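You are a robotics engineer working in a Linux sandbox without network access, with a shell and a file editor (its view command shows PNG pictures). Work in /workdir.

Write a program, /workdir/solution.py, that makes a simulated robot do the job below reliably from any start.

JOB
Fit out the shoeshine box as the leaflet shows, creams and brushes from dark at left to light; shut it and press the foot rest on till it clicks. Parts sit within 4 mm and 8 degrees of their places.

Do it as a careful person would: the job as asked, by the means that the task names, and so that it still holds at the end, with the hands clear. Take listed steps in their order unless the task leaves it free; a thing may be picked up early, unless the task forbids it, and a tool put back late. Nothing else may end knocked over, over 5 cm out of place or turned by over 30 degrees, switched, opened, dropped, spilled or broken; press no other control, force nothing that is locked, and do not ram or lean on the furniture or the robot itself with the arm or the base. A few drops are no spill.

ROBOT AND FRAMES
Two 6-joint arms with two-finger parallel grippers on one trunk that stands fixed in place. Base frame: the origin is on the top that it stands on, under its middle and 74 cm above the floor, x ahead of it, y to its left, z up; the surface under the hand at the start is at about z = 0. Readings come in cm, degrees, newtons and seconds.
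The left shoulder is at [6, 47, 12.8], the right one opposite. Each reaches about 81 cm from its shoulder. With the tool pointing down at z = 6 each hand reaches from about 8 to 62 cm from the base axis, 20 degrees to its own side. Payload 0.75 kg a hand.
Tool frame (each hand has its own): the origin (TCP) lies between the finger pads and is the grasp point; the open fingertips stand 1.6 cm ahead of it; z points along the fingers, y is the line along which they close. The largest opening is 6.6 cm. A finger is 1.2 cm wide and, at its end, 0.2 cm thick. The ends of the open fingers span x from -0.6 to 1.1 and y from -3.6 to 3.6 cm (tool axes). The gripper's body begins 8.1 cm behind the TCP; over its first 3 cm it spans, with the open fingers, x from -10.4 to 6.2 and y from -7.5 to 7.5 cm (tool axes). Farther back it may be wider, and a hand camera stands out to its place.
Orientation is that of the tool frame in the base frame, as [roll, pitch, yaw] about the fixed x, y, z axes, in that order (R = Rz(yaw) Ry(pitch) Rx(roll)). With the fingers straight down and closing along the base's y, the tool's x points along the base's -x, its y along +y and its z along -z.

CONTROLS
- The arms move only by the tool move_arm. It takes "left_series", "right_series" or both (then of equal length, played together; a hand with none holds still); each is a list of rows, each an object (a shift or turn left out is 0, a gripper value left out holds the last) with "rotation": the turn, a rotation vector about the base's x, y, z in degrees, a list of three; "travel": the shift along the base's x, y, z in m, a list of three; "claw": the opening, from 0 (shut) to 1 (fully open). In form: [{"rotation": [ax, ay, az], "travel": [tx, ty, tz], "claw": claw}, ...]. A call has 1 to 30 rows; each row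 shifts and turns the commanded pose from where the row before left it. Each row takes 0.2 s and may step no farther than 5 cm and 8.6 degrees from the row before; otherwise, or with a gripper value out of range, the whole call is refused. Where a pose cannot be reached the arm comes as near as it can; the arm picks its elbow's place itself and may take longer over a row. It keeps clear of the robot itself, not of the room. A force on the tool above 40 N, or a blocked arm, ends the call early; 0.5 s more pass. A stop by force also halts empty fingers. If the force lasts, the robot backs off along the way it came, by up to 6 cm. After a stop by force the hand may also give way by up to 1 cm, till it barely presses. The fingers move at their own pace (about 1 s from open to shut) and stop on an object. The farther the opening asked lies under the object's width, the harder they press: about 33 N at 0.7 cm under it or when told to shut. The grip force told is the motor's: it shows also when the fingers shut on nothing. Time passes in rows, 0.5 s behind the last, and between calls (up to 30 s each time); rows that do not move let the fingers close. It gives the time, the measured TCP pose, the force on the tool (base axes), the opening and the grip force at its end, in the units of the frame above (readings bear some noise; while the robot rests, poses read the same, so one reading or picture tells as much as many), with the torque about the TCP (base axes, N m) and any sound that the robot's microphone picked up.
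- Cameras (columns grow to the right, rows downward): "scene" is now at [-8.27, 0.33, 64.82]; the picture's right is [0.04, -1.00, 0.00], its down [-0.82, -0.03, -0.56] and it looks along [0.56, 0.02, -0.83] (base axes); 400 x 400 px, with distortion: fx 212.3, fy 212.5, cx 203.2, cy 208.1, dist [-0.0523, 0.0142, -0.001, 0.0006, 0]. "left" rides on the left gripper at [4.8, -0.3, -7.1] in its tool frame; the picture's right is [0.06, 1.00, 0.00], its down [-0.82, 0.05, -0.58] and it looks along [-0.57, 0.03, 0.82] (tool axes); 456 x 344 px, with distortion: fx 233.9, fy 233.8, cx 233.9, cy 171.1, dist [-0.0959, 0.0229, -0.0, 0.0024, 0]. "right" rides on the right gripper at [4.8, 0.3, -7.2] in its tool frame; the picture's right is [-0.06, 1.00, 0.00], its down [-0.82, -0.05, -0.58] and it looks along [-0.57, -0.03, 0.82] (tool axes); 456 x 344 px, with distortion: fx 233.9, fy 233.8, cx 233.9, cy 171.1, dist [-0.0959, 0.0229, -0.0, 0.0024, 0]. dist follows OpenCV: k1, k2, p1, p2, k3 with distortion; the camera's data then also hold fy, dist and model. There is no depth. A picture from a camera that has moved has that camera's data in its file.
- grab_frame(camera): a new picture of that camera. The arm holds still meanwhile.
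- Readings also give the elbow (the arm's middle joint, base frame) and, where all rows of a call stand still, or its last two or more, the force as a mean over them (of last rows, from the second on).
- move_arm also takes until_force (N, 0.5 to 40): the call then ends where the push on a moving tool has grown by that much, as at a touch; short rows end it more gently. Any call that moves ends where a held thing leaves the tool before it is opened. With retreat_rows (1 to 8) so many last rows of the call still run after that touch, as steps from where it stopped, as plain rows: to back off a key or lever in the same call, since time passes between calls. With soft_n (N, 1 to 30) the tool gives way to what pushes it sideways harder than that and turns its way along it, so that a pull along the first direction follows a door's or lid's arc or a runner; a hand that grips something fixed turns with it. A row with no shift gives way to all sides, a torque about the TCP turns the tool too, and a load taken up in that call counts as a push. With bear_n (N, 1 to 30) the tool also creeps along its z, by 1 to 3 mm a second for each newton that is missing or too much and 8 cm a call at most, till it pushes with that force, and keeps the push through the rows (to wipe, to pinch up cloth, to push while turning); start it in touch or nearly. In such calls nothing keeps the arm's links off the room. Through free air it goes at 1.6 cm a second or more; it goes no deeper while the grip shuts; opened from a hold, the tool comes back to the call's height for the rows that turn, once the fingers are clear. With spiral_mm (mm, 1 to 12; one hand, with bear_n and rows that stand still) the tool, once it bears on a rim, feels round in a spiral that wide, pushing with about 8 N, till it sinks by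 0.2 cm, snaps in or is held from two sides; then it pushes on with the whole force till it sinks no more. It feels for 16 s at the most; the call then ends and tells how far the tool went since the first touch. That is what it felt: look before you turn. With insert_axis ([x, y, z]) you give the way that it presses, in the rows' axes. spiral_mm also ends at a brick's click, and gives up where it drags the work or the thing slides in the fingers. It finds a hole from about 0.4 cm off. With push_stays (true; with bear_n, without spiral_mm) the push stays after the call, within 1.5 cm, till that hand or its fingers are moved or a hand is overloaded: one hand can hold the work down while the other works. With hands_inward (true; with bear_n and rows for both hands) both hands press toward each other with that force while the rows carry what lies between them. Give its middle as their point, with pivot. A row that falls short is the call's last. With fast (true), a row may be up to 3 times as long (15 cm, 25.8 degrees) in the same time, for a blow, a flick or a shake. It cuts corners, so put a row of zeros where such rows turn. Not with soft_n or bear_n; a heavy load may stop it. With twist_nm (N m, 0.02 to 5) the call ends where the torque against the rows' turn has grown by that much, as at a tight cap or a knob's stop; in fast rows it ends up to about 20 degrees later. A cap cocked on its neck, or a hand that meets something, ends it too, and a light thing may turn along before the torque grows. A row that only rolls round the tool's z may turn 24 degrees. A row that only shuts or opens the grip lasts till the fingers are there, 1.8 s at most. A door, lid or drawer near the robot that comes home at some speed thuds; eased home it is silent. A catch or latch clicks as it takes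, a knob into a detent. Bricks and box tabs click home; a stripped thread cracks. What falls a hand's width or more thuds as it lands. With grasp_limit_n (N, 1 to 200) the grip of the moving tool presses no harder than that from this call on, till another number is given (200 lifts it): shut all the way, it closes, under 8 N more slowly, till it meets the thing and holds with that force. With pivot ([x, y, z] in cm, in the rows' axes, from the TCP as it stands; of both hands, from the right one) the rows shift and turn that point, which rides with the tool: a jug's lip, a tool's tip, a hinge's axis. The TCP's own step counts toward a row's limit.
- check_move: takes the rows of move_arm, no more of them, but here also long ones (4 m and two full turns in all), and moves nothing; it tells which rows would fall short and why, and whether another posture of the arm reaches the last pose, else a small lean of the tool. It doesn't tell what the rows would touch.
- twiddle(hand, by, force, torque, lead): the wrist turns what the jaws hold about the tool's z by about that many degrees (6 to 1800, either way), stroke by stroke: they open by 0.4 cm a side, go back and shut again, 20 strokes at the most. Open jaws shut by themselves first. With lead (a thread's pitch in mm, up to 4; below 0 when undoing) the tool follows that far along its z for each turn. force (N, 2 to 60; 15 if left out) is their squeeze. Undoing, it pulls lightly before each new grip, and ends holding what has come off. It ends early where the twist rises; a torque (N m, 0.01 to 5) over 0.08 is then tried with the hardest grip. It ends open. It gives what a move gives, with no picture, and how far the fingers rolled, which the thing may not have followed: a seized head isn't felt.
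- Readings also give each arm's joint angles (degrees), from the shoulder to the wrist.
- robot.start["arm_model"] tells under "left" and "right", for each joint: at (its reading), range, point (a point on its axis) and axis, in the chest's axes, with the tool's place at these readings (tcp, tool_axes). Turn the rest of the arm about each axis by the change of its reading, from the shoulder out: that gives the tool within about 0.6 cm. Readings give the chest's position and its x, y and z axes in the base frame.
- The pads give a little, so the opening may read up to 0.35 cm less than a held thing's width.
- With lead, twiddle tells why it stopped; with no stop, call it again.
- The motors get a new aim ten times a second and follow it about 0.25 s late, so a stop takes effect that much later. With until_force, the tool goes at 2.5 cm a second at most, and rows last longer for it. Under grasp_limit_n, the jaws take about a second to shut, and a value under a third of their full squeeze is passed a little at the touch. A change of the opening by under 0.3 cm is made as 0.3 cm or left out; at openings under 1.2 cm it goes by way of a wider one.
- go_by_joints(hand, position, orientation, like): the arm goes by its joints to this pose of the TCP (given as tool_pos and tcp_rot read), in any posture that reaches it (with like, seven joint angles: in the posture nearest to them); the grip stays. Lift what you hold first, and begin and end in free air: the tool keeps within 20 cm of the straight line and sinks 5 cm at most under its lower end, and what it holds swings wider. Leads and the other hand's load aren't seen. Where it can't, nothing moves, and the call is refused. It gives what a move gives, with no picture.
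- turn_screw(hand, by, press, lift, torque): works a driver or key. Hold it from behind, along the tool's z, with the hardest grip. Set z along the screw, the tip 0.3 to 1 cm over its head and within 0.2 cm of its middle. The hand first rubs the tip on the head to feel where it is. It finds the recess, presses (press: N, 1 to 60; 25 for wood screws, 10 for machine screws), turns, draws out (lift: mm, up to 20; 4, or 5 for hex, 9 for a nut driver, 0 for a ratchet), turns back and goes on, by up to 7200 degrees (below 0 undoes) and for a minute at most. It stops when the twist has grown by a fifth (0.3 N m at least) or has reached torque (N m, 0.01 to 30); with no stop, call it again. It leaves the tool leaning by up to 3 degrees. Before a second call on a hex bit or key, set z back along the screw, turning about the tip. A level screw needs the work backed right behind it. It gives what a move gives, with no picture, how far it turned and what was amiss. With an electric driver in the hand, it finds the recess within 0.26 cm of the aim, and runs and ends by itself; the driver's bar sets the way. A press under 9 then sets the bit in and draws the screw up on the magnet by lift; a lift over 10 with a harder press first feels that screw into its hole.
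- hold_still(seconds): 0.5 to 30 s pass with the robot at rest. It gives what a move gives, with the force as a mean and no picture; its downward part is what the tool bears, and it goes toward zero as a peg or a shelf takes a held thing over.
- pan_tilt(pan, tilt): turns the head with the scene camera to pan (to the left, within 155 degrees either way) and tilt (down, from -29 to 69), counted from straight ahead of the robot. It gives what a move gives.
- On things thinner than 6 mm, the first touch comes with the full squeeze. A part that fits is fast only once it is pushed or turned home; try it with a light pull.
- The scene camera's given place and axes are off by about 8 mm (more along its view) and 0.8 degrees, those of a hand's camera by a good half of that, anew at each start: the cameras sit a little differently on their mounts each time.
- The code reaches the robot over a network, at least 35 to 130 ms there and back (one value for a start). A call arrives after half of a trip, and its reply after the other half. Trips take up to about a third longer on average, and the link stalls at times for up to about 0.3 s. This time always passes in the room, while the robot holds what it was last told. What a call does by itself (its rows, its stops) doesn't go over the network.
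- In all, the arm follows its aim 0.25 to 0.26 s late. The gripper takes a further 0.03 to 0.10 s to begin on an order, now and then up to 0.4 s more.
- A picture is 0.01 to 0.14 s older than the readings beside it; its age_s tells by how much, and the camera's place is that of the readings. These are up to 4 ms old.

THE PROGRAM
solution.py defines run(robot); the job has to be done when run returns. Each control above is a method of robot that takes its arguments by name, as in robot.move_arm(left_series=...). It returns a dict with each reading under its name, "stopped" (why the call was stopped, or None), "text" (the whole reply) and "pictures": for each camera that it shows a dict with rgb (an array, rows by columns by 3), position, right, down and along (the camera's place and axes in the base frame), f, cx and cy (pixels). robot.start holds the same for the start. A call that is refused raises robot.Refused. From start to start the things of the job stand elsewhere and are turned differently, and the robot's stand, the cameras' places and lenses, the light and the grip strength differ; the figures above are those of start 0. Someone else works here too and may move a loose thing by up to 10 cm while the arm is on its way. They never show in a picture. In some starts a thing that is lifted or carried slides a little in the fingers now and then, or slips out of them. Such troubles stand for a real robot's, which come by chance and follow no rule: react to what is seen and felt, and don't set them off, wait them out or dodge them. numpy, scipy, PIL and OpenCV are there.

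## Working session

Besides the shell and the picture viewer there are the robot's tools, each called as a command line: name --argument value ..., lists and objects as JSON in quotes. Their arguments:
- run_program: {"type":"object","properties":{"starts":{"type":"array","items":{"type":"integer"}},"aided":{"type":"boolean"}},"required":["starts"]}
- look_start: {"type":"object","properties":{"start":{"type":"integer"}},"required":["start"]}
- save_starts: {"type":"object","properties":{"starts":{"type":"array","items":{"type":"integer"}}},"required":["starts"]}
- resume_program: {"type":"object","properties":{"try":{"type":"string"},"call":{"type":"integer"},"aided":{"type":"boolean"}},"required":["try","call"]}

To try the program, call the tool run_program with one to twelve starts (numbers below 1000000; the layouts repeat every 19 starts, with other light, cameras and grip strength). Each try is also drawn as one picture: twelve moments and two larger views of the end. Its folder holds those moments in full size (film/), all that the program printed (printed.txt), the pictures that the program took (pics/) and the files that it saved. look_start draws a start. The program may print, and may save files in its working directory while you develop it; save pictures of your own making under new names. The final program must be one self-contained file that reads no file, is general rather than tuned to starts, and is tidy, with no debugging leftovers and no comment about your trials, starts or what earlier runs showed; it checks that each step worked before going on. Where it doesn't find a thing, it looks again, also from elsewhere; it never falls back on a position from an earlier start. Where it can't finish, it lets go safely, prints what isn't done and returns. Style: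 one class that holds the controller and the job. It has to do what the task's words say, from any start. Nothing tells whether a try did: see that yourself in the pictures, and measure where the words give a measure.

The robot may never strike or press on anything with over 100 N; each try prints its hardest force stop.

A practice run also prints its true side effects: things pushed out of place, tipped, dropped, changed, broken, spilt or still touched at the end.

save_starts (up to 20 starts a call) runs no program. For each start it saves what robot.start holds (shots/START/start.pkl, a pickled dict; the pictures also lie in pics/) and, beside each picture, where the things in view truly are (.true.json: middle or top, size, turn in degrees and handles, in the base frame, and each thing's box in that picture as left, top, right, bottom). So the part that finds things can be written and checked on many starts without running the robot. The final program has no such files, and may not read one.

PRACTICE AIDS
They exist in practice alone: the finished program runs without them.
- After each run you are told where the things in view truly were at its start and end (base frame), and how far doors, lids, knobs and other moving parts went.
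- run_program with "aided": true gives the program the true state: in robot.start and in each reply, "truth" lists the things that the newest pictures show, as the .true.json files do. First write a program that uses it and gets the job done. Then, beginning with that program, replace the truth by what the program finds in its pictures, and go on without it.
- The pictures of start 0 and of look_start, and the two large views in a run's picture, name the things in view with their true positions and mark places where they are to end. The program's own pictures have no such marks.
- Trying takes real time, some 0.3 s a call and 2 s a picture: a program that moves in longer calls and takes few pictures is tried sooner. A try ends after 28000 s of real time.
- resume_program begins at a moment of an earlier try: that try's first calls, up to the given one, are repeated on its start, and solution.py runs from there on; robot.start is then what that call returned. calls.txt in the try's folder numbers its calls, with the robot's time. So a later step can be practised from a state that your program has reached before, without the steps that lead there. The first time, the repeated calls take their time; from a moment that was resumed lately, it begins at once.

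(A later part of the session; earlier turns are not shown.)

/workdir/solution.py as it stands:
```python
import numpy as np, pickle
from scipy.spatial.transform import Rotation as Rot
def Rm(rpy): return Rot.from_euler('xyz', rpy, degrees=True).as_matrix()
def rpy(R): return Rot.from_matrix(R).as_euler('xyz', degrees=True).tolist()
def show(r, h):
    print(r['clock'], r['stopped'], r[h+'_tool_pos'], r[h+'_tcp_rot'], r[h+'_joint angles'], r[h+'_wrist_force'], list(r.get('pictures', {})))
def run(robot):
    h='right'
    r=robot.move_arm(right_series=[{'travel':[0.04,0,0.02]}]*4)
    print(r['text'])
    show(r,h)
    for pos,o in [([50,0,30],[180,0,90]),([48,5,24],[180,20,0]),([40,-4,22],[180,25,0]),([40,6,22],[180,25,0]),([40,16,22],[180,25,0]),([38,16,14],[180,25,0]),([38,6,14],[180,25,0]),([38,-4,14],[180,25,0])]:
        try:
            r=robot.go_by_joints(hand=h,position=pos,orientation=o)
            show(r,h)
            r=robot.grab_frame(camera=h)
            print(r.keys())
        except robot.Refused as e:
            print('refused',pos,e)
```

run_program --starts '[0]'

```text
start 0: the program ran to its end; ended at 2 s after 9 calls; force stops 0; side effects: none; picture: runs/003_start0/film.png
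truly, at the start (base frame, cm): long divider middle [63.0, -1.0, 2.9], turned 90.0 degrees; short divider middle [39.0, 21.0, 2.9], turned 90.0 degrees; short divider middle [39.0, 26.0, 2.9], turned 90.0 degrees; short divider middle [39.0, 31.0, 2.9], turned 90.0 degrees; black shoe cream middle [49.0, 30.5, 3.5], turned 90.0 degrees; brown shoe cream middle [49.0, 38.5, 3.5], turned 90.0 degrees; white shoe cream middle [49.0, 22.5, 3.5], turned 90.0 degrees; black shine brush middle [63.2, 37.5, 2.6], turned 90.0 degrees; cream shine brush middle [56.0, 37.5, 2.6], turned 90.0 degrees; round dauber middle [56.5, 21.0, 5.5], turned 90.0 degrees; round dauber middle [56.5, 27.0, 5.5], turned 90.0 degrees; shoe horn middle [39.0, 39.0, 6.2], turned 90.0 degrees; shoeshine lid middle [50.5, -29.8, 3.7], turned 180.0 degrees; foot rest middle [63.3, 23.1, 2.3], turned 90.0 degrees; shoeshine box leaflet middle [19.7, 5.7, 13.3], turned 84.0 degrees; shoeshine box middle [47.0, -0.2, 4.6], turned 90.0 degrees
truly, at the end (base frame, cm): long divider middle [63.0, -1.0, 2.9], turned 90.0 degrees; short divider middle [39.0, 21.0, 2.9], turned 90.0 degrees; short divider middle [39.0, 26.0, 2.9], turned 90.0 degrees; short divider middle [39.0, 31.0, 2.9], turned 90.0 degrees; black shoe cream middle [49.0, 30.5, 3.5], turned 90.0 degrees; brown shoe cream middle [49.0, 38.5, 3.5], turned 90.0 degrees; white shoe cream middle [49.0, 22.5, 3.5], turned 90.0 degrees; black shine brush middle [63.2, 37.5, 2.6], turned 90.0 degrees; cream shine brush middle [56.0, 37.5, 2.6], turned 90.0 degrees; round dauber middle [56.5, 21.0, 5.5], turned 90.0 degrees; round dauber middle [56.5, 27.0, 5.5], turned 90.0 degrees; shoe horn middle [39.0, 39.0, 6.2], turned 90.0 degrees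; shoeshine lid middle [50.5, -29.8, 3.7], turned 180.0 degrees; foot rest middle [63.3, 23.1, 2.3], turned 90.0 degrees; shoeshine box leaflet middle [19.7, 5.7, 13.3], turned 84.0 degrees; shoeshine box middle [47.0, -0.2, 4.6], turned 90.0 degrees
clock: 1.1
left_tool_pos: [28.88, 75.42, 27.29]
left_tcp_rot: [-178.9, -1.0, -179.8]
left_wrist_force: [0.6, 1.2, 0.9]
left_ft_torque: [-0.04, 0.06, 0.0]
left_gripper_width: 6.61
left_gripper_force: 0.1
left_joint angles: [-51.1, 2.8, 0.0, 78.0, -0.1, 100.7, -50.9]
left_elbow: [10.61, 52.8, 42.48]
right_tool_pos: [32.84, -8.25, 29.91]
right_tcp_rot: [-178.9, -1.0, -179.8]
right_wrist_force: [1.4, 3.5, 2.4]
right_ft_torque: [-0.02, 0.03, -0.04]
right_gripper_width: 6.61
right_gripper_force: 0.0
right_joint angles: [55.2, 36.4, 0.0, 20.4, 0.3, 124.8, 55.2]
right_elbow: [18.91, -28.52, 33.42]
right hand out of reach, approached as far as the arm can: row 2 (row 2: joint 5 at its end (1 is at the shoulder); short by 3.5 cm and 0.0 degrees)
right joints allow a turn about the tool's z of: [120.0, -230.0]
chest position: [0.01, -0.01, 12.82]
chest axes: [[1.0, 0.0, 0.0], [0.0, 1.0, 0.0], [0.0, 0.0, 1.0]]
head pan, tilt: [2.4, 55.6]
1.1 None [32.84, -8.25, 29.91] [-178.9, -1.0, -179.8] [55.2, 36.4, 0.0, 20.4, 0.3, 124.8, 55.2] [1.4, 3.5, 2.4] []
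refused [50, 0, 30] it found no way there; nothing moved
refused [48, 5, 24] it found no way there; nothing moved
refused [40, -4, 22] it found no way there; nothing moved
refused [40, 6, 22] it found no way there; nothing moved
refused [40, 16, 22] it found no way there; nothing moved
refused [38, 16, 14] it found no way there; nothing moved
refused [38, 6, 14] it found no way there; nothing moved
refused [38, -4, 14] it found no way there; nothing moved
```

```bash
mkdir -p /workdir/dev; cd /workdir/dev; cat > kin.py <<'E'
import numpy as np, pickle
from scipy.spatial.transform import Rotation as Rot
from scipy.optimize import least_squares
def Rm(a): return Rot.from_euler('xyz', a, degrees=True).as_matrix()
def rpy(R): return Rot.from_matrix(R).as_euler('xyz', degrees=True).tolist()
def rv(v): return Rot.from_rotvec(v, degrees=True).as_matrix()
class Arm:
    def __init__(s, start, h):
        m=start['arm_model'][h]; s.h=h
        s.at=np.array(m['at']); s.rng=np.array(m['range']); c=np.array(start['chest position'])
        s.p=np.array(m['point'])+c; s.a=np.array(m['axis']); s.tcp=np.array(m['tcp'])+c
        s.R0=Rm(start[h+'_tcp_rot'])
    def fk(s,q,links=False):
        R=np.eye(3); t=np.zeros(3); pts=[]
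        for i in range(7):
            pts.append(R@s.p[i]+t)
            if i==2: continue
            Q=rv(s.a[i]/np.linalg.norm(s.a[i])*(q[i]-s.at[i]))
            t=t+R@(s.p[i]-Q@s.p[i]); R=R@Q
        if links: return R@s.tcp+t, R@s.R0, pts
        return R@s.tcp+t, R@s.R0
    def ik(s,p,R,q0=None,n=1):
        idx=[0,1,3,4,5,6]; best=None
        lo=s.rng[idx,0]+2; hi=s.rng[idx,1]-2; lo[2]=14
        rs=np.random.RandomState(0)
        for k in range(n):
            x0=np.array(s.at if q0 is None else q0)[idx].copy()
            if k: x0[3:]=rs.uniform(lo[3:],hi[3:])
            x0=np.clip(x0,lo+.1,hi-.1)
            def f(x):
                q=np.zeros(7); q[idx]=x; pp,RR=s.fk(q)
                return np.r_[pp-p, Rot.from_matrix(RR@R.T).as_rotvec()*20]
            r=least_squares(f,x0,bounds=(lo,hi))
            q=np.zeros(7); q[idx]=r.x
            if best is None or r.cost<best[0]-1e-4: best=(r.cost,q)
        return best[1], np.sqrt(2*best[0])
def load(s=0):
    return pickle.load(open(f'/workdir/shots/{s}/start.pkl','rb'))
E
cat > t1.py <<'E'
from kin import *
np.set_printoptions(precision=2,suppress=True)
st=load(0)
A={h:Arm(st,h) for h in('left','right')}
print(A['right'].fk([55.2, 36.4, 0.0, 20.4, 0.3, 124.8, 55.2]))
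for s in range(19):
    d=load(s)
    for h in A:
        p,R=A[h].fk(d[h+'_joint angles']); print(h, p-d[h+'_tool_pos'], Rot.from_matrix(R@Rm(d[h+'_tcp_rot']).T).as_rotvec(degrees=True),end=' ')
        R=Rm(d[h+'_tcp_rot']); c=d['pictures'][h]
        print(R.T@(c['position']-d[h+'_tool_pos']), R.T@c['along'], R.T@c['right'], c['f'],c['cx'],c['cy'],c['dist'][:2])
    if s>3: break
E
python3 t1.py
```

```text
(array([32.85, -8.25, 29.9 ]), array([[-1.  , -0.  , -0.02],
       [-0.  ,  1.  , -0.02],
       [ 0.02, -0.02, -1.  ]]))
left [0.01 0.01 0.03] [ 0.02 -0.03  0.01] [ 4.8  -0.24 -7.21] [-0.58  0.03  0.82] [0.06 1.   0.  ] 233.9 233.9 171.1 [-0.1   0.02]
right [ 0.04 -0.02 -0.02] [-0.1   0.01 -0.03] [ 4.75  0.25 -7.12] [-0.58 -0.04  0.82] [-0.06  1.    0.  ] 233.9 233.9 171.1 [-0.1   0.02]
left [-0.01  0.    0.02] [0.01 0.12 0.01] [ 4.82 -0.34 -7.19] [-0.57  0.03  0.82] [ 0.06  1.   -0.  ] 233.9 233.9 171.1 [-0.1   0.02]
right [ 0.    0.02 -0.  ] [ 0.    0.07 -0.04] [ 4.69  0.3  -7.12] [-0.57 -0.03  0.82] [-0.06  1.   -0.  ] 233.9 233.9 171.1 [-0.1   0.02]
left [-0.03  0.    0.03] [-0.    0.01 -0.01] [ 4.8  -0.23 -7.15] [-0.57  0.03  0.82] [0.06 1.   0.  ] 233.9 233.9 171.1 [-0.1   0.02]
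right [ 0.   -0.    0.06] [ 0.03 -0.05  0.03] [ 4.75  0.23 -7.1 ] [-0.57 -0.03  0.82] [-0.06  1.   -0.  ] 233.9 233.9 171.1 [-0.1   0.02]
left [-0.   -0.02  0.  ] [ 0.07  0.15 -0.09] [ 4.72 -0.36 -7.18] [-0.57  0.04  0.82] [ 0.06  1.   -0.  ] 233.9 233.9 171.1 [-0.1   0.02]
right [ 0.02 -0.01 -0.04] [-0.04  0.01  0.03] [ 4.73  0.32 -7.11] [-0.57 -0.03  0.82] [-0.06  1.   -0.  ] 233.9 233.9 171.1 [-0.1   0.02]
left [-0.04 -0.01  0.02] [-0.02  0.05 -0.  ] [ 4.72 -0.3  -7.2 ] [-0.57  0.04  0.82] [ 0.06  1.   -0.  ] 233.9 233.9 171.1 [-0.1   0.02]
right [ 0.01 -0.    0.03] [ 0.09  0.03 -0.03] [ 4.79  0.32 -7.13] [-0.57 -0.03  0.82] [-0.06  1.   -0.  ] 233.9 233.9 171.1 [-0.1   0.02]
```

```bash
cd /workdir/dev; cat > view.py <<'E'
from kin import *
np.set_printoptions(precision=2,suppress=True)
st=load(0)
A={h:Arm(st,h) for h in('left','right')}
def camtool(h):
    R=Rm(st[h+'_tcp_rot']); c=st['pictures'][h]
    return R.T@(c['position']-st[h+'_tool_pos']), R.T@np.c_[c['right'],c['down'],c['along']]
def plan(h,cam,target,zmin=13,q0=None,up=0.0,pix=(0,-0.25),wpos=1):
    a=A[h]; tc,Rc=camtool(h); idx=[0,1,3,4,5,6]
    lo=a.rng[idx,0]+4; hi=a.rng[idx,1]-4; lo[2]=16
    q0=np.array(a.at if q0 is None else q0)
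    cam=np.array(cam,float); target=np.array(target,float)
    def f(x):
        q=np.zeros(7); q[idx]=x; p,R,pts=a.fk(q,True)
        c=p+R@tc; d=(R@Rc).T@(target-c); d/=np.linalg.norm(d)
        w=np.array([pix[0],pix[1],1]); w=w/np.linalg.norm(w)
        return np.r_[wpos*(c-cam),30*(d-w),3*max(0,zmin-p[2]),3*max(0,zmin+6-pts[5][2]),3*max(0,zmin+6-(p-9*R[:,2])[2]),0.004*(x-q0[idx]),0.01*x[3]]
    best=None; rs=np.random.RandomState(1)
    for k in range(6):
        x0=q0[idx].copy()
        if k: x0[5]=rs.uniform(-170,170); x0[3]=rs.uniform(-60,60)
        r=least_squares(f,np.clip(x0,lo+.1,hi-.1),bounds=(lo,hi))
        if best is None or r.cost<best.cost: best=r
    q=np.zeros(7); q[idx]=best.x; p,R=a.fk(q)
    return q,p,R,best.cost
if __name__=='__main__':
    c0=np.array([22.5,5.4,13.2]); n=np.array([.885,-.093,.455]); u=np.array([.105,.995,0]); v=np.cross(n,u)
    print(v)
    out=[]
    for h,a,b,d in [('right',0,0,27),('right',-12,6,15),('right',0,6,15),('right',0,-5,15),('right',-12,-5,15),('left',12,6,15),('left',12,-5,15)]:
        t=c0+a*u+b*v
        q,p,R,c=plan(h,t+d*n+[0,0,2],t)
        print(h,q,p,np.array(rpy(R)),R[:,2],c)
        out.append((h,q.round(1).tolist(),p.round(2).tolist(),np.round(rpy(R),1).tolist()))
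    print(out)
E
python3 view.py
```

```text
[-0.45  0.05  0.89]
right [  40.43   55.79    0.     16.     58.4   107.21 -171.  ] [36.69  0.49 22.82] [-124.59   -1.25   50.03] [-0.62  0.54 -0.57] 7.333662680075491
right [ 43.46  16.26   0.    82.24  50.02  96.36 164.6 ] [24.36 -8.65 23.24] [-127.94    0.53   58.05] [-0.67  0.41 -0.61] 0.24395814301114507
right [  55.39   50.92    0.     16.     45.19  112.31 -136.21] [25.18  3.87 23.93] [-143.6    21.61   36.98] [-0.59  0.3  -0.75] 0.4473083944216745
right [  52.14   60.06    0.     16.     40.12  110.45 -136.65] [30.09  3.63 14.31] [-151.02   27.03   28.18] [-0.58  0.24 -0.78] 0.42871981585102054
right [ 38.86  27.72   0.    83.49  47.9   91.35 152.32] [29.34 -9.18 13.46] [-128.02    0.74   57.92] [-0.67  0.41 -0.62] 0.21610823741420726
left [  46.18   19.77    0.     67.64   22.01  122.   -126.3 ] [26.25 16.72 24.24] [-169.98   34.72    3.81] [-0.57  0.14 -0.81] 0.15628847338057983
left [  45.18   37.88    0.     59.42   14.72  122.   -107.83] [31.35 15.36 14.13] [-145.68   25.38   31.58] [-0.6   0.29 -0.75] 0.12896923584404033
[('right', [40.4, 55.8, 0.0, 16.0, 58.4, 107.2, -171.0], [36.69, 0.49, 22.82], [-124.6, -1.3, 50.0]), ('right', [43.5, 16.3, 0.0, 82.2, 50.0, 96.4, 164.6], [24.36, -8.65, 23.24], [-127.9, 0.5, 58.1]), ('right', [55.4, 50.9, 0.0, 16.0, 45.2, 112.3, -136.2], [25.18, 3.87, 23.93], [-143.6, 21.6, 37.0]), ('right', [52.1, 60.1, 0.0, 16.0, 40.1, 110.5, -136.6], [30.09, 3.63, 14.31], [-151.0, 27.0, 28.2]), ('right', [38.9, 27.7, 0.0, 83.5, 47.9, 91.3, 152.3], [29.34, -9.18, 13.46], [-128.0, 0.7, 57.9]), ('left', [46.2, 19.8, 0.0, 67.6, 22.0, 122.0, -126.3], [26.25, 16.72, 24.24], [-170.0, 34.7, 3.8]), ('left', [45.2, 37.9, 0.0, 59.4, 14.7, 122.0, -107.8], [31.35, 15.36, 14.13], [-145.7, 25.4, 31.6])]
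```

```bash
cd /workdir/dev; cat > head.py <<'E'
import numpy as np, pickle
from scipy.spatial.transform import Rotation as Rot
from scipy.optimize import least_squares
np.set_printoptions(precision=2,suppress=True,linewidth=200)
E
sed -n '4,$p' kin.py | sed '/^def load/,$d' >> head.py
cat >> head.py <<'E'
class Ex:
    def __init__(s,robot):
        s.robot=robot; s.r=robot.start; s.A={h:Arm(robot.start,h) for h in('left','right')}
        s.cmd={h:(np.array(s.r[h+'_tool_pos']),Rm(s.r[h+'_tcp_rot'])) for h in s.A}
        s.log=[]
    def rows(s,h,poses,**kw):
        p,R=s.cmd[h]; rows=[]
        for pp,RR in poses:
            rows.append({'travel':((pp-p)/100).tolist(),'rotation':Rot.from_matrix(RR@R.T).as_rotvec(degrees=True).tolist()}); p,R=pp,RR
        for i in range(0,len(rows),30):
            s.r=s.robot.move_arm(**{h+'_series':rows[i:i+30]},**kw)
            ex=[l for l in s.r['text'].split('\n') if ':' not in l[:22]]
            if s.r['stopped'] or 'reach' in s.r['text']: print('STOP',s.r['stopped'],ex)
        s.cmd[h]=(p,R)
        print(h,'t',s.r['clock'],'err',np.array(s.r[h+'_tool_pos'])-p,Rot.from_matrix(Rm(s.r[h+'_tcp_rot'])@R.T).as_rotvec(degrees=True),s.r[h+'_joint angles'],s.r[h+'_wrist_force'])
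    def jmove(s,h,q):
        q0,_=s.A[h].ik(*s.cmd[h],q0=s.r[h+'_joint angles']); q=np.array(q)
        n=2
        while True:
            P=[s.A[h].fk(q0+(q-q0)*t) for t in np.linspace(0,1,n+1)]
            if all(np.linalg.norm(a[0]-b[0])<4 and Rot.from_matrix(a[1]@b[1].T).magnitude()<np.radians(8) for a,b in zip(P,P[1:])): break
            n+=1
        s.rows(h,P[1:]+[P[-1]]*2)
    def pic(s,c,tag=''):
        r=s.robot.grab_frame(camera=c); s.log.append((tag,c,r)); return r
    def save(s): pickle.dump(s.log,open('log.pkl','wb'))
E
cat head.py > ../solution.py; cat >> ../solution.py <<'E'
def run(robot):
    e=Ex(robot)
    e.jmove('right',[40,30,0,50,0,110,40])
    e.jmove('right',[35,30,0,50,0,110,-100])
    for q in [[40.4, 55.8, 0.0, 16.0, 58.4, 107.2, -171.0],[55.4, 50.9, 0.0, 16.0, 45.2, 112.3, -136.2],[52.1, 60.1, 0.0, 16.0, 40.1, 110.5, -136.6]]:
        e.jmove('right',q); e.pic('right')
    e.jmove('right',[35,30,0,50,0,110,-100])
    e.jmove('right',[30,30,0,50,45,100,160])
    for q in [[43.5, 16.3, 0.0, 82.2, 50.0, 96.4, 164.6],[38.9, 27.7, 0.0, 83.5, 47.9, 91.3, 152.3]]:
        e.jmove('right',q); e.pic('right')
    e.jmove('right',[20,20,0,60,0,100,100])
    e.jmove('left',[25,20,0,60,0,110,-100])
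    for q in [[46.2, 19.8, 0.0, 67.6, 22.0, 122.0, -126.3],[45.2, 37.9, 0.0, 59.4, 14.7, 122.0, -107.8]]:
        e.jmove('left',q); e.pic('left')
    e.save()
E
```

```text
(no output)
```

run_program --starts '[0]'

```text
start 0: the program ran to its end; ended at 34 s after 21 calls; force stops 0; side effects: none; picture: runs/004_start0/film.png
truly, at the start (base frame, cm): long divider middle [63.0, -1.0, 2.9], turned 90.0 degrees; short divider middle [39.0, 21.0, 2.9], turned 90.0 degrees; short divider middle [39.0, 26.0, 2.9], turned 90.0 degrees; short divider middle [39.0, 31.0, 2.9], turned 90.0 degrees; black shoe cream middle [49.0, 30.5, 3.5], turned 90.0 degrees; brown shoe cream middle [49.0, 38.5, 3.5], turned 90.0 degrees; white shoe cream middle [49.0, 22.5, 3.5], turned 90.0 degrees; black shine brush middle [63.2, 37.5, 2.6], turned 90.0 degrees; cream shine brush middle [56.0, 37.5, 2.6], turned 90.0 degrees; round dauber middle [56.5, 21.0, 5.5], turned 90.0 degrees; round dauber middle [56.5, 27.0, 5.5], turned 90.0 degrees; shoe horn middle [39.0, 39.0, 6.2], turned 90.0 degrees; shoeshine lid middle [50.5, -29.8, 3.7], turned 180.0 degrees; foot rest middle [63.3, 23.1, 2.3], turned 90.0 degrees; shoeshine box leaflet middle [19.7, 5.7, 13.3], turned 84.0 degrees; shoeshine box middle [47.0, -0.2, 4.6], turned 90.0 degrees
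truly, at the end (base frame, cm): long divider middle [63.0, -1.0, 2.9], turned 90.0 degrees; short divider middle [39.0, 21.0, 2.9], turned 90.0 degrees; short divider middle [39.0, 26.0, 2.9], turned 90.0 degrees; short divider middle [39.0, 31.0, 2.9], turned 90.0 degrees; black shoe cream middle [49.0, 30.5, 3.5], turned 90.0 degrees; brown shoe cream middle [49.0, 38.5, 3.5], turned 90.0 degrees; white shoe cream middle [49.0, 22.5, 3.5], turned 90.0 degrees; black shine brush middle [63.2, 37.5, 2.6], turned 90.0 degrees; cream shine brush middle [56.0, 37.5, 2.6], turned 90.0 degrees; round dauber middle [56.5, 21.0, 5.5], turned 90.0 degrees; round dauber middle [56.5, 27.0, 5.5], turned 90.0 degrees; shoe horn middle [39.0, 39.0, 6.2], turned 90.0 degrees; shoeshine lid middle [50.5, -29.8, 3.7], turned 180.0 degrees; foot rest middle [63.3, 23.1, 2.3], turned 90.0 degrees; shoeshine box leaflet middle [16.7, 5.5, 13.3], turned 81.0 degrees; shoeshine box middle [47.0, -0.2, 4.6], turned 90.0 degrees
an: row 12 (row 12: the arm is stretched; short by 1.4 cm and 8.0 degrees)', "right joints allow a turn about the tool's z of: [320.0, -30.0]"]
right t 9.5 err [ 2.8  -4.42 -1.85] [-26.04   2.11 -17.64] [38.8, 54.6, 0.0, 14.1, 43.3, 113.9, -147.5] [-2.0, -2.7, 0.1]
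STOP None ['right hand out of reach, approached as far as the arm can: row 1 (row 1: the arm is stretched; short by 1.8 cm and 5.0 degrees)', "right joints allow a turn about the tool's z of: [320.0, -30.0]"]
right t 10.4 err [12.84 -7.24 -2.83] [-0.16 -3.08 -7.61] [40.7, 54.6, 0.0, 13.3, 42.5, 115.4, -144.2] [-1.0, -0.3, -0.3]
STOP None ['right hand out of reach, approached as far as the arm can: row 1 (row 1: the arm is stretched; short by 1.3 cm and 1.0 degrees)', "right joints allow a turn about the tool's z of: [320.0, -30.0]"]
right t 11.3 err [ 8.64 -6.73  4.44] [ 6.18 -4.12 -2.67] [40.7, 57.0, 0.0, 12.9, 41.0, 114.8, -144.0] [-1.7, -0.4, 1.4]
STOP None ['right hand out of reach, approached as far as the arm can: row 1 (row 1: the arm is stretched; short by 1.0 cm and 3.0 degrees)', "right joints allow a turn about the tool's z of: [310.0, -30.0]"]
right t 12.3 err [-3.73 15.99 -3.2 ] [42.5  11.18 56.31] [39.6, 57.0, 0.0, 12.8, 37.7, 115.5, -141.8] [-0.4, -0.3, 0.6]
STOP None ['right hand out of reach, approached as far as the arm can: row 20 (row 20: the arm is stretched; short by 0.3 cm and 7.0 degrees)', "right joints allow a turn about the tool's z of: [170.0, -180.0]"]
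STOP None ['right hand out of reach, approached as far as the arm can: row 1 (row 1: the arm is stretched; short by 0.5 cm and 7.0 degrees)', "right joints allow a turn about the tool's z of: [170.0, -180.0]"]
right t 17.8 err [-2.97 11.61 -6.12] [ 16.76 -66.24 163.78] [58.6, 50.9, 0.0, 13.3, -7.7, 104.9, 5.8] [-0.7, -1.4, 0.1]
right t 19.8 err [-2.7  11.61 -6.72] [ 74.1  -37.24 155.87] [70.7, 41.6, 0.0, 38.7, 5.1, 104.3, 15.0] [4.6, 7.2, 3.1]
right t 21.6 err [-3.22 11.56 -5.21] [ 74.01 -39.29 156.51] [66.1, 42.5, 0.0, 52.7, 4.8, 88.3, 8.9] [0.6, 1.3, 2.2]
right t 24.7 err [-3.07 12.   -6.21] [-69.73  -6.78 163.69] [46.3, 4.7, 0.0, 105.7, -46.4, 41.8, -23.5] [2.9, 2.8, -0.1]
left t 28.9 err [0.01 0.12 0.2 ] [-0.57  1.06  0.43] [24.4, 20.6, 0.0, 58.8, 0.9, 111.3, -100.0] [-5.0, 1.8, -2.0]
left t 31.6 err [ 0.26 -0.05  0.12] [0.02 0.59 1.15] [45.6, 20.3, 0.0, 66.8, 22.8, 122.5, -125.4] [1.4, -1.4, 1.1]
left t 33.5 err [-0.35 -0.22  0.15] [-0.28  1.07  0.35] [45.3, 38.1, 0.0, 59.1, 15.9, 122.6, -107.3] [-5.3, 4.0, -0.8]
```

```bash
cd /workdir/runs/004_start0; ls . pics; head -c 1500 printed.txt; cat calls.txt | cut -c1-200 | head -8; python3 -c "
from PIL import Image
import glob
f=sorted(glob.glob('pics/*.png'));print(f)
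ims=[Image.open(x) for x in f if 'scene' not in x][-7:]
W=Image.new('RGB',(456*3,344*3))
for i,im in enumerate(ims): W.paste(im,((i%3)*456,(i//3)*344))
W.save('/workdir/pics/m.png')
"
```

```text
.:
calls.txt
film
film.png
log.pkl
pics
printed.txt
solution.py

pics:
000_left.json
000_left.png
000_right.json
000_right.png
000_scene.json
000_scene.png
005_right.json
005_right.png
007_right.json
007_right.png
009_right.json
009_right.png
016_right.json
016_right.png
018_right.json
018_right.png
024_left.json
024_left.png
026_left.json
026_left.png
right t 2.0 err [-0.05 -0.14  0.08] [ 0.38  0.17 -0.06] [39.7, 29.6, 0.0, 50.5, 0.4, 109.8, 39.9] [-4.5, -3.2, -2.2]
right t 6.4 err [-0.33  0.11  0.09] [-1.13  2.22 -0.  ] [35.2, 32.0, 0.0, 46.6, 0.4, 113.8, -99.7] [-3.7, -1.8, -0.9]
STOP None ['right hand out of reach, approached as far as the arm can: row 12 (row 12: the arm is stretched; short by 1.4 cm and 8.0 degrees)', "right joints allow a turn about the tool's z of: [320.0, -30.0]"]
right t 9.5 err [ 2.8  -4.42 -1.85] [-26.04   2.11 -17.64] [38.8, 54.6, 0.0, 14.1, 43.3, 113.9, -147.5] [-2.0, -2.7, 0.1]
STOP None ['right hand out of reach, approached as far as the arm can: row 1 (row 1: the arm is stretched; short by 1.8 cm and 5.0 degrees)', "right joints allow a turn about the tool's z of: [320.0, -30.0]"]
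right t 10.4 err [12.84 -7.24 -2.83] [-0.16 -3.08 -7.61] [40.7, 54.6, 0.0, 13.3, 42.5, 115.4, -144.2] [-1.0, -0.3, -0.3]
STOP None ['right hand out of reach, approached as far as the arm can: row 1 (row 1: the arm is stretched; short by 1.3 cm and 1.0 degrees)', "right joints allow a turn about the tool's z of: [320.0, -30.0]"]
right t 11.3 err [ 8.64 -6.73  4.44] [ 6.18 -4.12 -2.67] [40.7, 57.0, 0.0, 12.9, 41.0, 114.8, -144.0] [-1.7, -0.4, 1.4]
STOP None ['right hand out of reach, approached as far as the arm can: row 1 (row 1: the arm is stretched; short by 1.0 cm and 3.0 degrees)', "right joints allow a turn about the tool's z of: [310.0, -30.0]"]
right t 12.3 err [-3.73 15.99 -3.2 ] [42.5  11.18 56.31] [39.6, 1 2.0 s move_arm
2 6.4 s move_arm
3 9.5 s move_arm
4 9.6 s grab_frame
5 10.4 s move_arm
6 10.5 s grab_frame
7 11.3 s move_arm
8 11.4 s grab_frame
['pics/000_left.png', 'pics/000_right.png', 'pics/000_scene.png', 'pics/005_right.png', 'pics/007_right.png', 'pics/009_right.png', 'pics/016_right.png', 'pics/018_right.png', 'pics/024_left.png', 'pics/026_left.png']
```

View /workdir/pics/m.png

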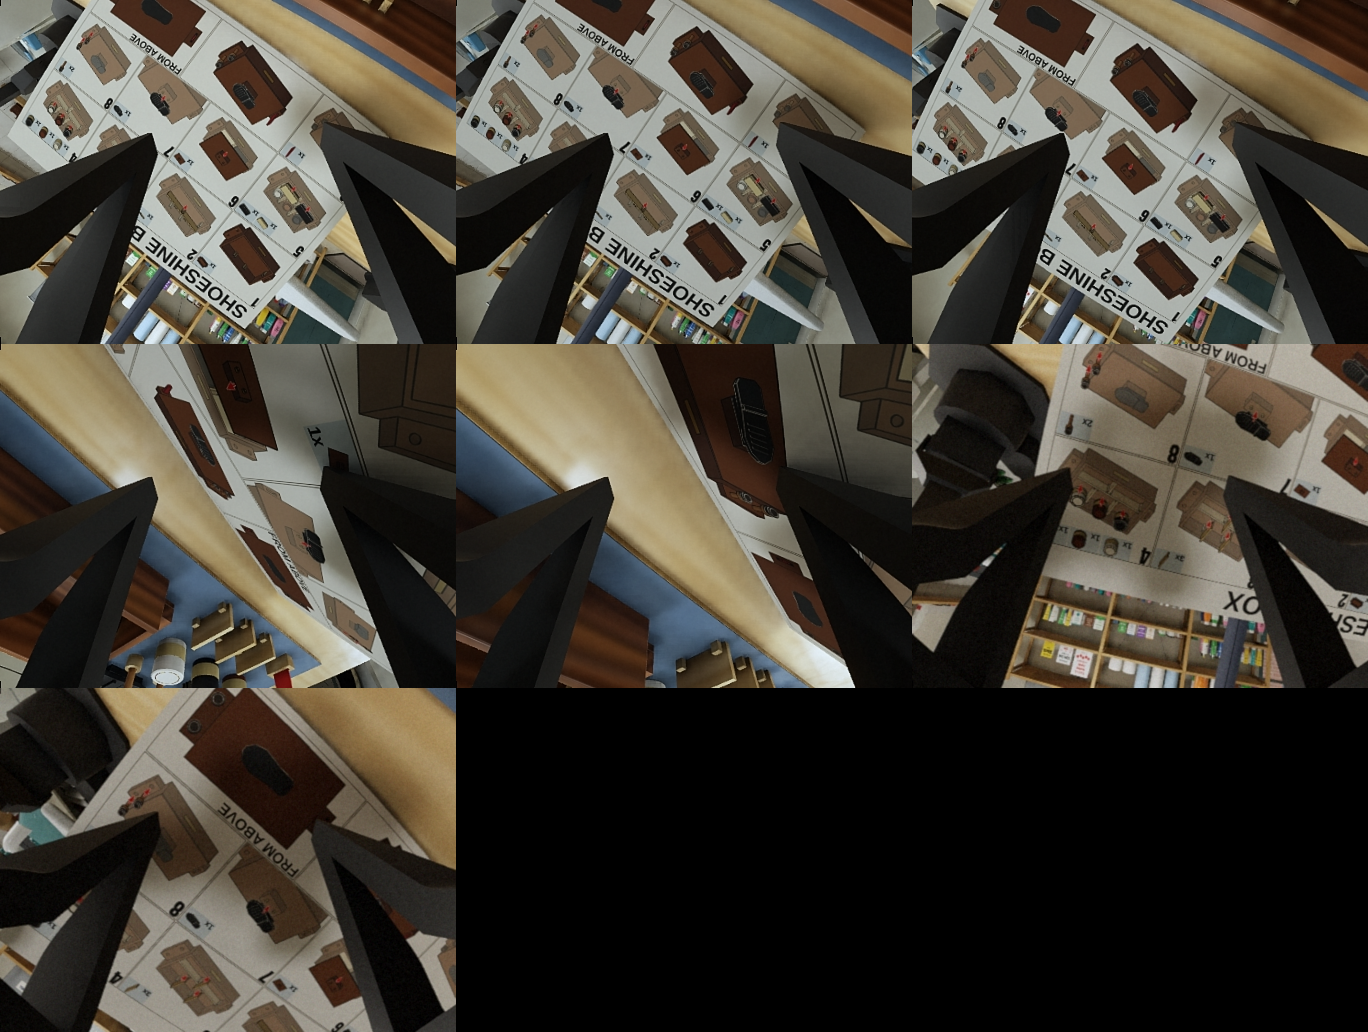

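```bash
cd /workdir/dev; sed -i 's/lo\[2\]=16/lo[2]=30/; s/hi=a.rng\[idx,1\]-4/hi=a.rng[idx,1]-8/; s/lo=a.rng\[idx,0\]+4/lo=a.rng[idx,0]+8/' view.py
cat > v2.py <<'E'
from view import *
c0=np.array([22.5,5.4,13.2]); n=np.array([.885,-.093,.455]); u=np.array([.105,.995,0]); v=np.cross(n,u)
out=[]
q0={'right':[40,30,0,60,50,100,160],'left':[45,25,0,60,20,115,-120]}
for h,a,b in [('right',-15,7),('right',-15,-1.5),('right',-15,-10),('right',-5,-10),('right',-5,-1.5),('right',-5,7),('left',15,7),('left',15,-1.5),('left',15,-10),('left',5,-10),('left',5,-1.5),('left',5,7)]:
    t=c0+a*u+b*v
    q,p,R,c=plan(h,t+13*n+[0,0,2],t,zmin=9,q0=q0[h],wpos=0.5,pix=(0,-0.3))
    tc,Rc=camtool(h)
    print(h,q,p,R[:,2],round(c,1),'dist',(p+1.6*R[:,2]-c0)@n-3.6*abs(R[:,1]@n), p+R@tc-t)
    out.append((h,q.round(1).tolist()))
print(out)
E
python3 v2.py
```

```text
right [ 43.82   9.9    0.    89.93  47.23  97.14 167.  ] [ 21.78 -11.7   23.41] [-0.68  0.36 -0.64] 0.1 dist 3.6056476188959063 [11.49 -1.17  7.96]
right [ 41.14  17.85   0.    91.41  43.    91.89 167.  ] [ 25.47 -11.92  16.1 ] [-0.65  0.33 -0.68] 0.1 dist 3.609070540854069 [11.5  -1.16  7.95]
right [ 38.54  27.75   0.    88.79  39.34  87.27 167.  ] [ 29.44 -12.17   8.98] [-0.63  0.31 -0.71] 0.1 dist 3.9094450176427054 [11.69 -1.16  8.28]
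right [ 44.88  42.14   0.    64.36  44.44  90.71 167.  ] [30.87 -2.51  8.97] [-0.65  0.34 -0.68] 0.2 dist 4.1725073540214 [11.82 -1.19  8.69]
right [ 47.64  33.28   0.    68.45  48.41  93.08 167.  ] [26.69 -2.18 15.8 ] [-0.68  0.36 -0.64] 0.1 dist 3.6023875465344855 [11.48 -1.18  7.96]
right [ 50.38  26.5    0.    67.17  52.15  96.53 167.  ] [23.01 -1.89 23.1 ] [-0.7   0.38 -0.6 ] 0.1 dist 3.611065776055548 [11.47 -1.19  7.97]
left [  43.35   10.71    0.     80.7    23.26  118.   -137.27] [24.23 20.2  24.5 ] [-0.6   0.08 -0.8 ] 0.0 dist 3.8003872456283307 [11.46 -1.19  7.95]
left [  44.2    26.33    0.     74.41   16.09  117.99 -111.49] [28.22 18.55 16.58] [-0.61  0.26 -0.75] 0.0 dist 3.7460266940525093 [11.5  -1.23  7.93]
left [  41.59   37.03    0.     71.12   13.33  111.76 -115.34] [32.08 18.11  9.  ] [-0.62  0.26 -0.74] 0.0 dist 3.745581746263187 [11.5  -1.22  7.93]
left [  48.46   46.42    0.     51.76   21.46  113.98 -121.36] [30.9   8.82  9.27] [-0.6   0.17 -0.78] 0.0 dist 3.8238526292483086 [11.48 -1.22  7.94]
left [  51.08   36.      0.     55.92   24.44  118.   -118.24] [27.04  9.32 16.86] [-0.6   0.16 -0.79] 0.0 dist 3.8410008945038236 [11.48 -1.22  7.94]
left [  51.99   23.64    0.     61.49   30.27  118.   -131.21] [23.21 10.53 24.5 ] [-0.6   0.04 -0.8 ] 0.0 dist 3.740638129423388 [11.46 -1.19  7.95]
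[('right', [43.8, 9.9, 0.0, 89.9, 47.2, 97.1, 167.0]), ('right', [41.1, 17.9, 0.0, 91.4, 43.0, 91.9, 167.0]), ('right', [38.5, 27.7, 0.0, 88.8, 39.3, 87.3, 167.0]), ('right', [44.9, 42.1, 0.0, 64.4, 44.4, 90.7, 167.0]), ('right', [47.6, 33.3, 0.0, 68.5, 48.4, 93.1, 167.0]), ('right', [50.4, 26.5, 0.0, 67.2, 52.1, 96.5, 167.0]), ('left', [43.3, 10.7, 0.0, 80.7, 23.3, 118.0, -137.3]), ('left', [44.2, 26.3, 0.0, 74.4, 16.1, 118.0, -111.5]), ('left', [41.6, 37.0, 0.0, 71.1, 13.3, 111.8, -115.3]), ('left', [48.5, 46.4, 0.0, 51.8, 21.5, 114.0, -121.4]), ('left', [51.1, 36.0, 0.0, 55.9, 24.4, 118.0, -118.2]), ('left', [52.0, 23.6, 0.0, 61.5, 30.3, 118.0, -131.2])]
```

```bash
cd /workdir/dev; python3 - <<'E'
s=open('head.py').read()
s=s.replace("""            if s.r['stopped'] or 'reach' in s.r['text']: print('STOP',s.r['stopped'],ex)
""","""            if s.r['stopped'] or 'reach' in s.r['text']:
                print('STOP',s.r['stopped'],ex[:1]); s.cmd[h]=(np.array(s.r[h+'_tool_pos']),Rm(s.r[h+'_tcp_rot'])); return
""")
open('head.py','w').write(s)
E
cat head.py > ../solution.py; cat >> ../solution.py <<'E'
def run(robot):
    e=Ex(robot)
    V=[('right', [43.8, 9.9, 0.0, 89.9, 47.2, 97.1, 167.0]), ('right', [41.1, 17.9, 0.0, 91.4, 43.0, 91.9, 167.0]), ('right', [38.5, 27.7, 0.0, 88.8, 39.3, 87.3, 167.0]), ('right', [44.9, 42.1, 0.0, 64.4, 44.4, 90.7, 167.0]), ('right', [47.6, 33.3, 0.0, 68.5, 48.4, 93.1, 167.0]), ('right', [50.4, 26.5, 0.0, 67.2, 52.1, 96.5, 167.0]), ('left', [43.3, 10.7, 0.0, 80.7, 23.3, 118.0, -137.3]), ('left', [44.2, 26.3, 0.0, 74.4, 16.1, 118.0, -111.5]), ('left', [41.6, 37.0, 0.0, 71.1, 13.3, 111.8, -115.3]), ('left', [48.5, 46.4, 0.0, 51.8, 21.5, 114.0, -121.4]), ('left', [51.1, 36.0, 0.0, 55.9, 24.4, 118.0, -118.2]), ('left', [52.0, 23.6, 0.0, 61.5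, 30.3, 118.0, -131.2])]
    e.jmove('right',[35,20,0,60,0,105,40])
    e.jmove('right',[30,15,0,70,40,100,160])
    for h,q in V[:6]:
        e.jmove(h,q); e.pic(h)
    e.jmove('right',[30,15,0,70,40,100,160])
    e.jmove('right',[10,15,0,70,0,100,60])
    e.jmove('left',[25,15,0,70,0,110,-100])
    for h,q in V[6:]:
        e.jmove(h,q); e.pic(h)
    e.save()
E
```

```text
(no output)
```

run_program --starts '[0]'

```text
start 0: the program ran to its end; ended at 38 s after 29 calls; force stops 0; side effects: none; picture: runs/005_start0/film.png
truly, at the start (base frame, cm): long divider middle [63.0, -1.0, 2.9], turned 90.0 degrees; short divider middle [39.0, 21.0, 2.9], turned 90.0 degrees; short divider middle [39.0, 26.0, 2.9], turned 90.0 degrees; short divider middle [39.0, 31.0, 2.9], turned 90.0 degrees; black shoe cream middle [49.0, 30.5, 3.5], turned 90.0 degrees; brown shoe cream middle [49.0, 38.5, 3.5], turned 90.0 degrees; white shoe cream middle [49.0, 22.5, 3.5], turned 90.0 degrees; black shine brush middle [63.2, 37.5, 2.6], turned 90.0 degrees; cream shine brush middle [56.0, 37.5, 2.6], turned 90.0 degrees; round dauber middle [56.5, 21.0, 5.5], turned 90.0 degrees; round dauber middle [56.5, 27.0, 5.5], turned 90.0 degrees; shoe horn middle [39.0, 39.0, 6.2], turned 90.0 degrees; shoeshine lid middle [50.5, -29.8, 3.7], turned 180.0 degrees; foot rest middle [63.3, 23.1, 2.3], turned 90.0 degrees; shoeshine box leaflet middle [19.7, 5.7, 13.3], turned 84.0 degrees; shoeshine box middle [47.0, -0.2, 4.6], turned 90.0 degrees
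truly, at the end (base frame, cm): long divider middle [63.0, -1.0, 2.9], turned 90.0 degrees; short divider middle [39.0, 21.0, 2.9], turned 90.0 degrees; short divider middle [39.0, 26.0, 2.9], turned 90.0 degrees; short divider middle [39.0, 31.0, 2.9], turned 90.0 degrees; black shoe cream middle [49.0, 30.5, 3.5], turned 90.0 degrees; brown shoe cream middle [49.0, 38.5, 3.5], turned 90.0 degrees; white shoe cream middle [49.0, 22.5, 3.5], turned 90.0 degrees; black shine brush middle [63.2, 37.5, 2.6], turned 90.0 degrees; cream shine brush middle [56.0, 37.5, 2.6], turned 90.0 degrees; shoe horn middle [39.0, 39.0, 6.2], turned 90.0 degrees; shoeshine lid middle [50.5, -29.8, 3.7], turned 180.0 degrees; shoeshine box leaflet middle [19.7, 5.7, 13.3], turned 84.0 degrees; yellow t-shirt middle [32.6, -56.4, 3.2], its own corners (two of the hem, then the upper outer ends) [[41.4, -55.6, 0.2], [34.1, -56.9, 0.1], [28.1, -46.6, 0.1], [38.5, -64.0, 0.1]], the middle of its top edge [23.9, -54.1, 0.2], 22% lying open; shoeshine box middle [47.0, -0.2, 4.6], turned 90.0 degrees; blue work board middle [50.5, 4.0, 1.6], turned 90.0 degrees
right t 2.2 err [ 0.12  0.12 -0.63] [ 0.1   0.68 -0.34] [34.8, 20.6, 0.0, 60.3, 0.5, 104.7, 40.2] [5.0, 4.1, 2.2]
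right t 6.5 err [ 0.03  0.13 -0.53] [-2.51  0.58  0.89] [30.8, 16.7, 0.0, 67.8, 38.4, 101.9, 161.3] [1.7, 1.8, 0.6]
right t 8.3 err [ 0.18 -0.01 -0.17] [-2.28 -0.23  0.56] [44.2, 10.9, 0.0, 88.2, 45.7, 98.5, 168.7] [3.2, 2.2, 0.8]
right t 10.0 err [-0.43 -0.22  0.57] [-1.51 -0.4   0.82] [41.8, 17.1, 0.0, 90.8, 41.7, 93.2, 168.7] [-0.1, 0.7, 1.2]
right t 11.7 err [-0.66 -0.14  0.12] [-2.    0.31  1.4 ] [39.5, 27.6, 0.0, 88.4, 37.9, 88.7, 168.5] [-4.3, -2.3, 1.0]
right t 13.4 err [-0.33 -0.73 -0.12] [-2.65  0.32  0.61] [45.1, 41.7, 0.0, 64.8, 42.8, 92.2, 168.4] [-6.0, -6.7, 1.0]
right t 15.0 err [ 0.3  -0.39 -1.09] [-2.93  0.41  0.43] [47.5, 34.9, 0.0, 67.3, 46.8, 94.6, 168.4] [3.6, 4.7, 0.2]
right t 16.7 err [ 0.21 -0.21 -1.22] [-3.16  0.25  0.27] [50.5, 27.9, 0.0, 66.5, 50.5, 97.6, 168.5] [0.9, -0.5, -1.5]
right t 18.8 err [-0.18  0.05 -0.32] [-2.39  0.75  0.22] [30.8, 15.9, 0.0, 68.6, 38.7, 101.5, 161.8] [5.5, 2.2, 2.1]
right t 22.0 err [ 0.31 -0.15 -0.17] [0.12 0.04 0.15] [9.7, 15.6, 0.0, 69.4, 0.1, 100.1, 59.5] [2.1, 0.2, 0.5]
left t 26.3 err [-0.11  0.29  0.05] [-0.47  0.59  0.65] [24.4, 14.7, 0.0, 70.3, 0.6, 110.3, -100.0] [-3.4, 3.0, -2.7]
left t 29.1 err [ 0.32 -0.11 -0.27] [0.61 1.32 1.24] [42.7, 11.8, 0.0, 80.1, 24.2, 118.5, -136.3] [3.5, -3.0, 1.3]
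left t 31.2 err [-0.15  0.22  0.08] [-0.19  1.13  1.16] [43.6, 26.0, 0.0, 75.1, 17.3, 118.1, -111.1] [-3.9, 5.0, -1.2]
left t 33.0 err [-0.48  0.03  0.24] [0.15 1.04 0.85] [41.6, 36.5, 0.0, 71.9, 14.4, 112.2, -114.6] [-4.3, 3.7, 0.1]
left t 34.7 err [ 0.01  0.16 -0.3 ] [0.52 1.11 1.23] [48.0, 46.7, 0.0, 52.2, 22.4, 114.1, -120.6] [-5.6, 5.6, -0.2]
left t 36.4 err [ 0.5  -0.13 -1.06] [0.64 1.72 0.87] [50.3, 38.2, 0.0, 54.7, 25.5, 118.5, -117.9] [5.3, -6.0, 1.0]
left t 38.2 err [ 0.48  0.04 -0.73] [1.17 1.9  1.28] [51.0, 25.1, 0.0, 61.3, 31.4, 118.5, -130.4] [4.4, -5.2, 1.3]
```

```bash
cd /workdir/dev; cat > rect.py <<'E'
import pickle,numpy as np,cv2
from PIL import Image
def project(c,P):
    R=np.c_[c['right'],c['down'],c['along']]; X=(P-c['position'])@R
    x=X[...,0]/X[...,2]; y=X[...,1]/X[...,2]; k1,k2,p1,p2,k3=c['dist']; r2=x*x+y*y; f=1+k1*r2+k2*r2*r2
    return np.stack([c['f']*(x*f+2*p1*x*y+p2*(r2+2*x*x))+c['cx'],c['fy']*(y*f+p1*(r2+2*y*y)+2*p2*x*y)+c['cy']],-1)
if __name__=='__main__':
    L=pickle.load(open('../runs/005_start0/log.pkl','rb'))
    c0=np.array([22.5,5.4,13.2]); n=np.array([.885,-.093,.455]); u=np.array([.105,.995,0]); v=np.cross(n,u)
    cen=[(-15,7),(-15,-1.5),(-15,-10),(-5,-10),(-5,-1.5),(-5,7),(15,7),(15,-1.5),(15,-10),(5,-10),(5,-1.5),(5,7)]
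    T={}
    for (tag,h,r),(a,b) in zip(L,cen):
        c=r['pictures'][h]
        U,V=np.meshgrid(np.linspace(a-7,a+7,560),np.linspace(b+6,b-6,480))
        px=project(c,c0+U[...,None]*u+V[...,None]*v).astype(np.float32)
        im=cv2.remap(c['rgb'],px[...,0],px[...,1],cv2.INTER_CUBIC)
        T[a,b]=(255*np.clip(im/np.percentile(im,95),0,1)**0.7).astype(np.uint8)
    Image.fromarray(np.vstack([np.hstack([T[-15,7],T[-5,7],T[5,7]]),np.hstack([T[15,7],T[-15,-1.5],T[-5,-1.5]])])).save('../pics/l1.png')
    Image.fromarray(np.vstack([np.hstack([T[5,-1.5],T[15,-1.5],T[-15,-10]]),np.hstack([T[-5,-10],T[5,-10],T[15,-10]])])).save('../pics/l2.png')
E
python3 rect.py
```

```text
(no output)
```

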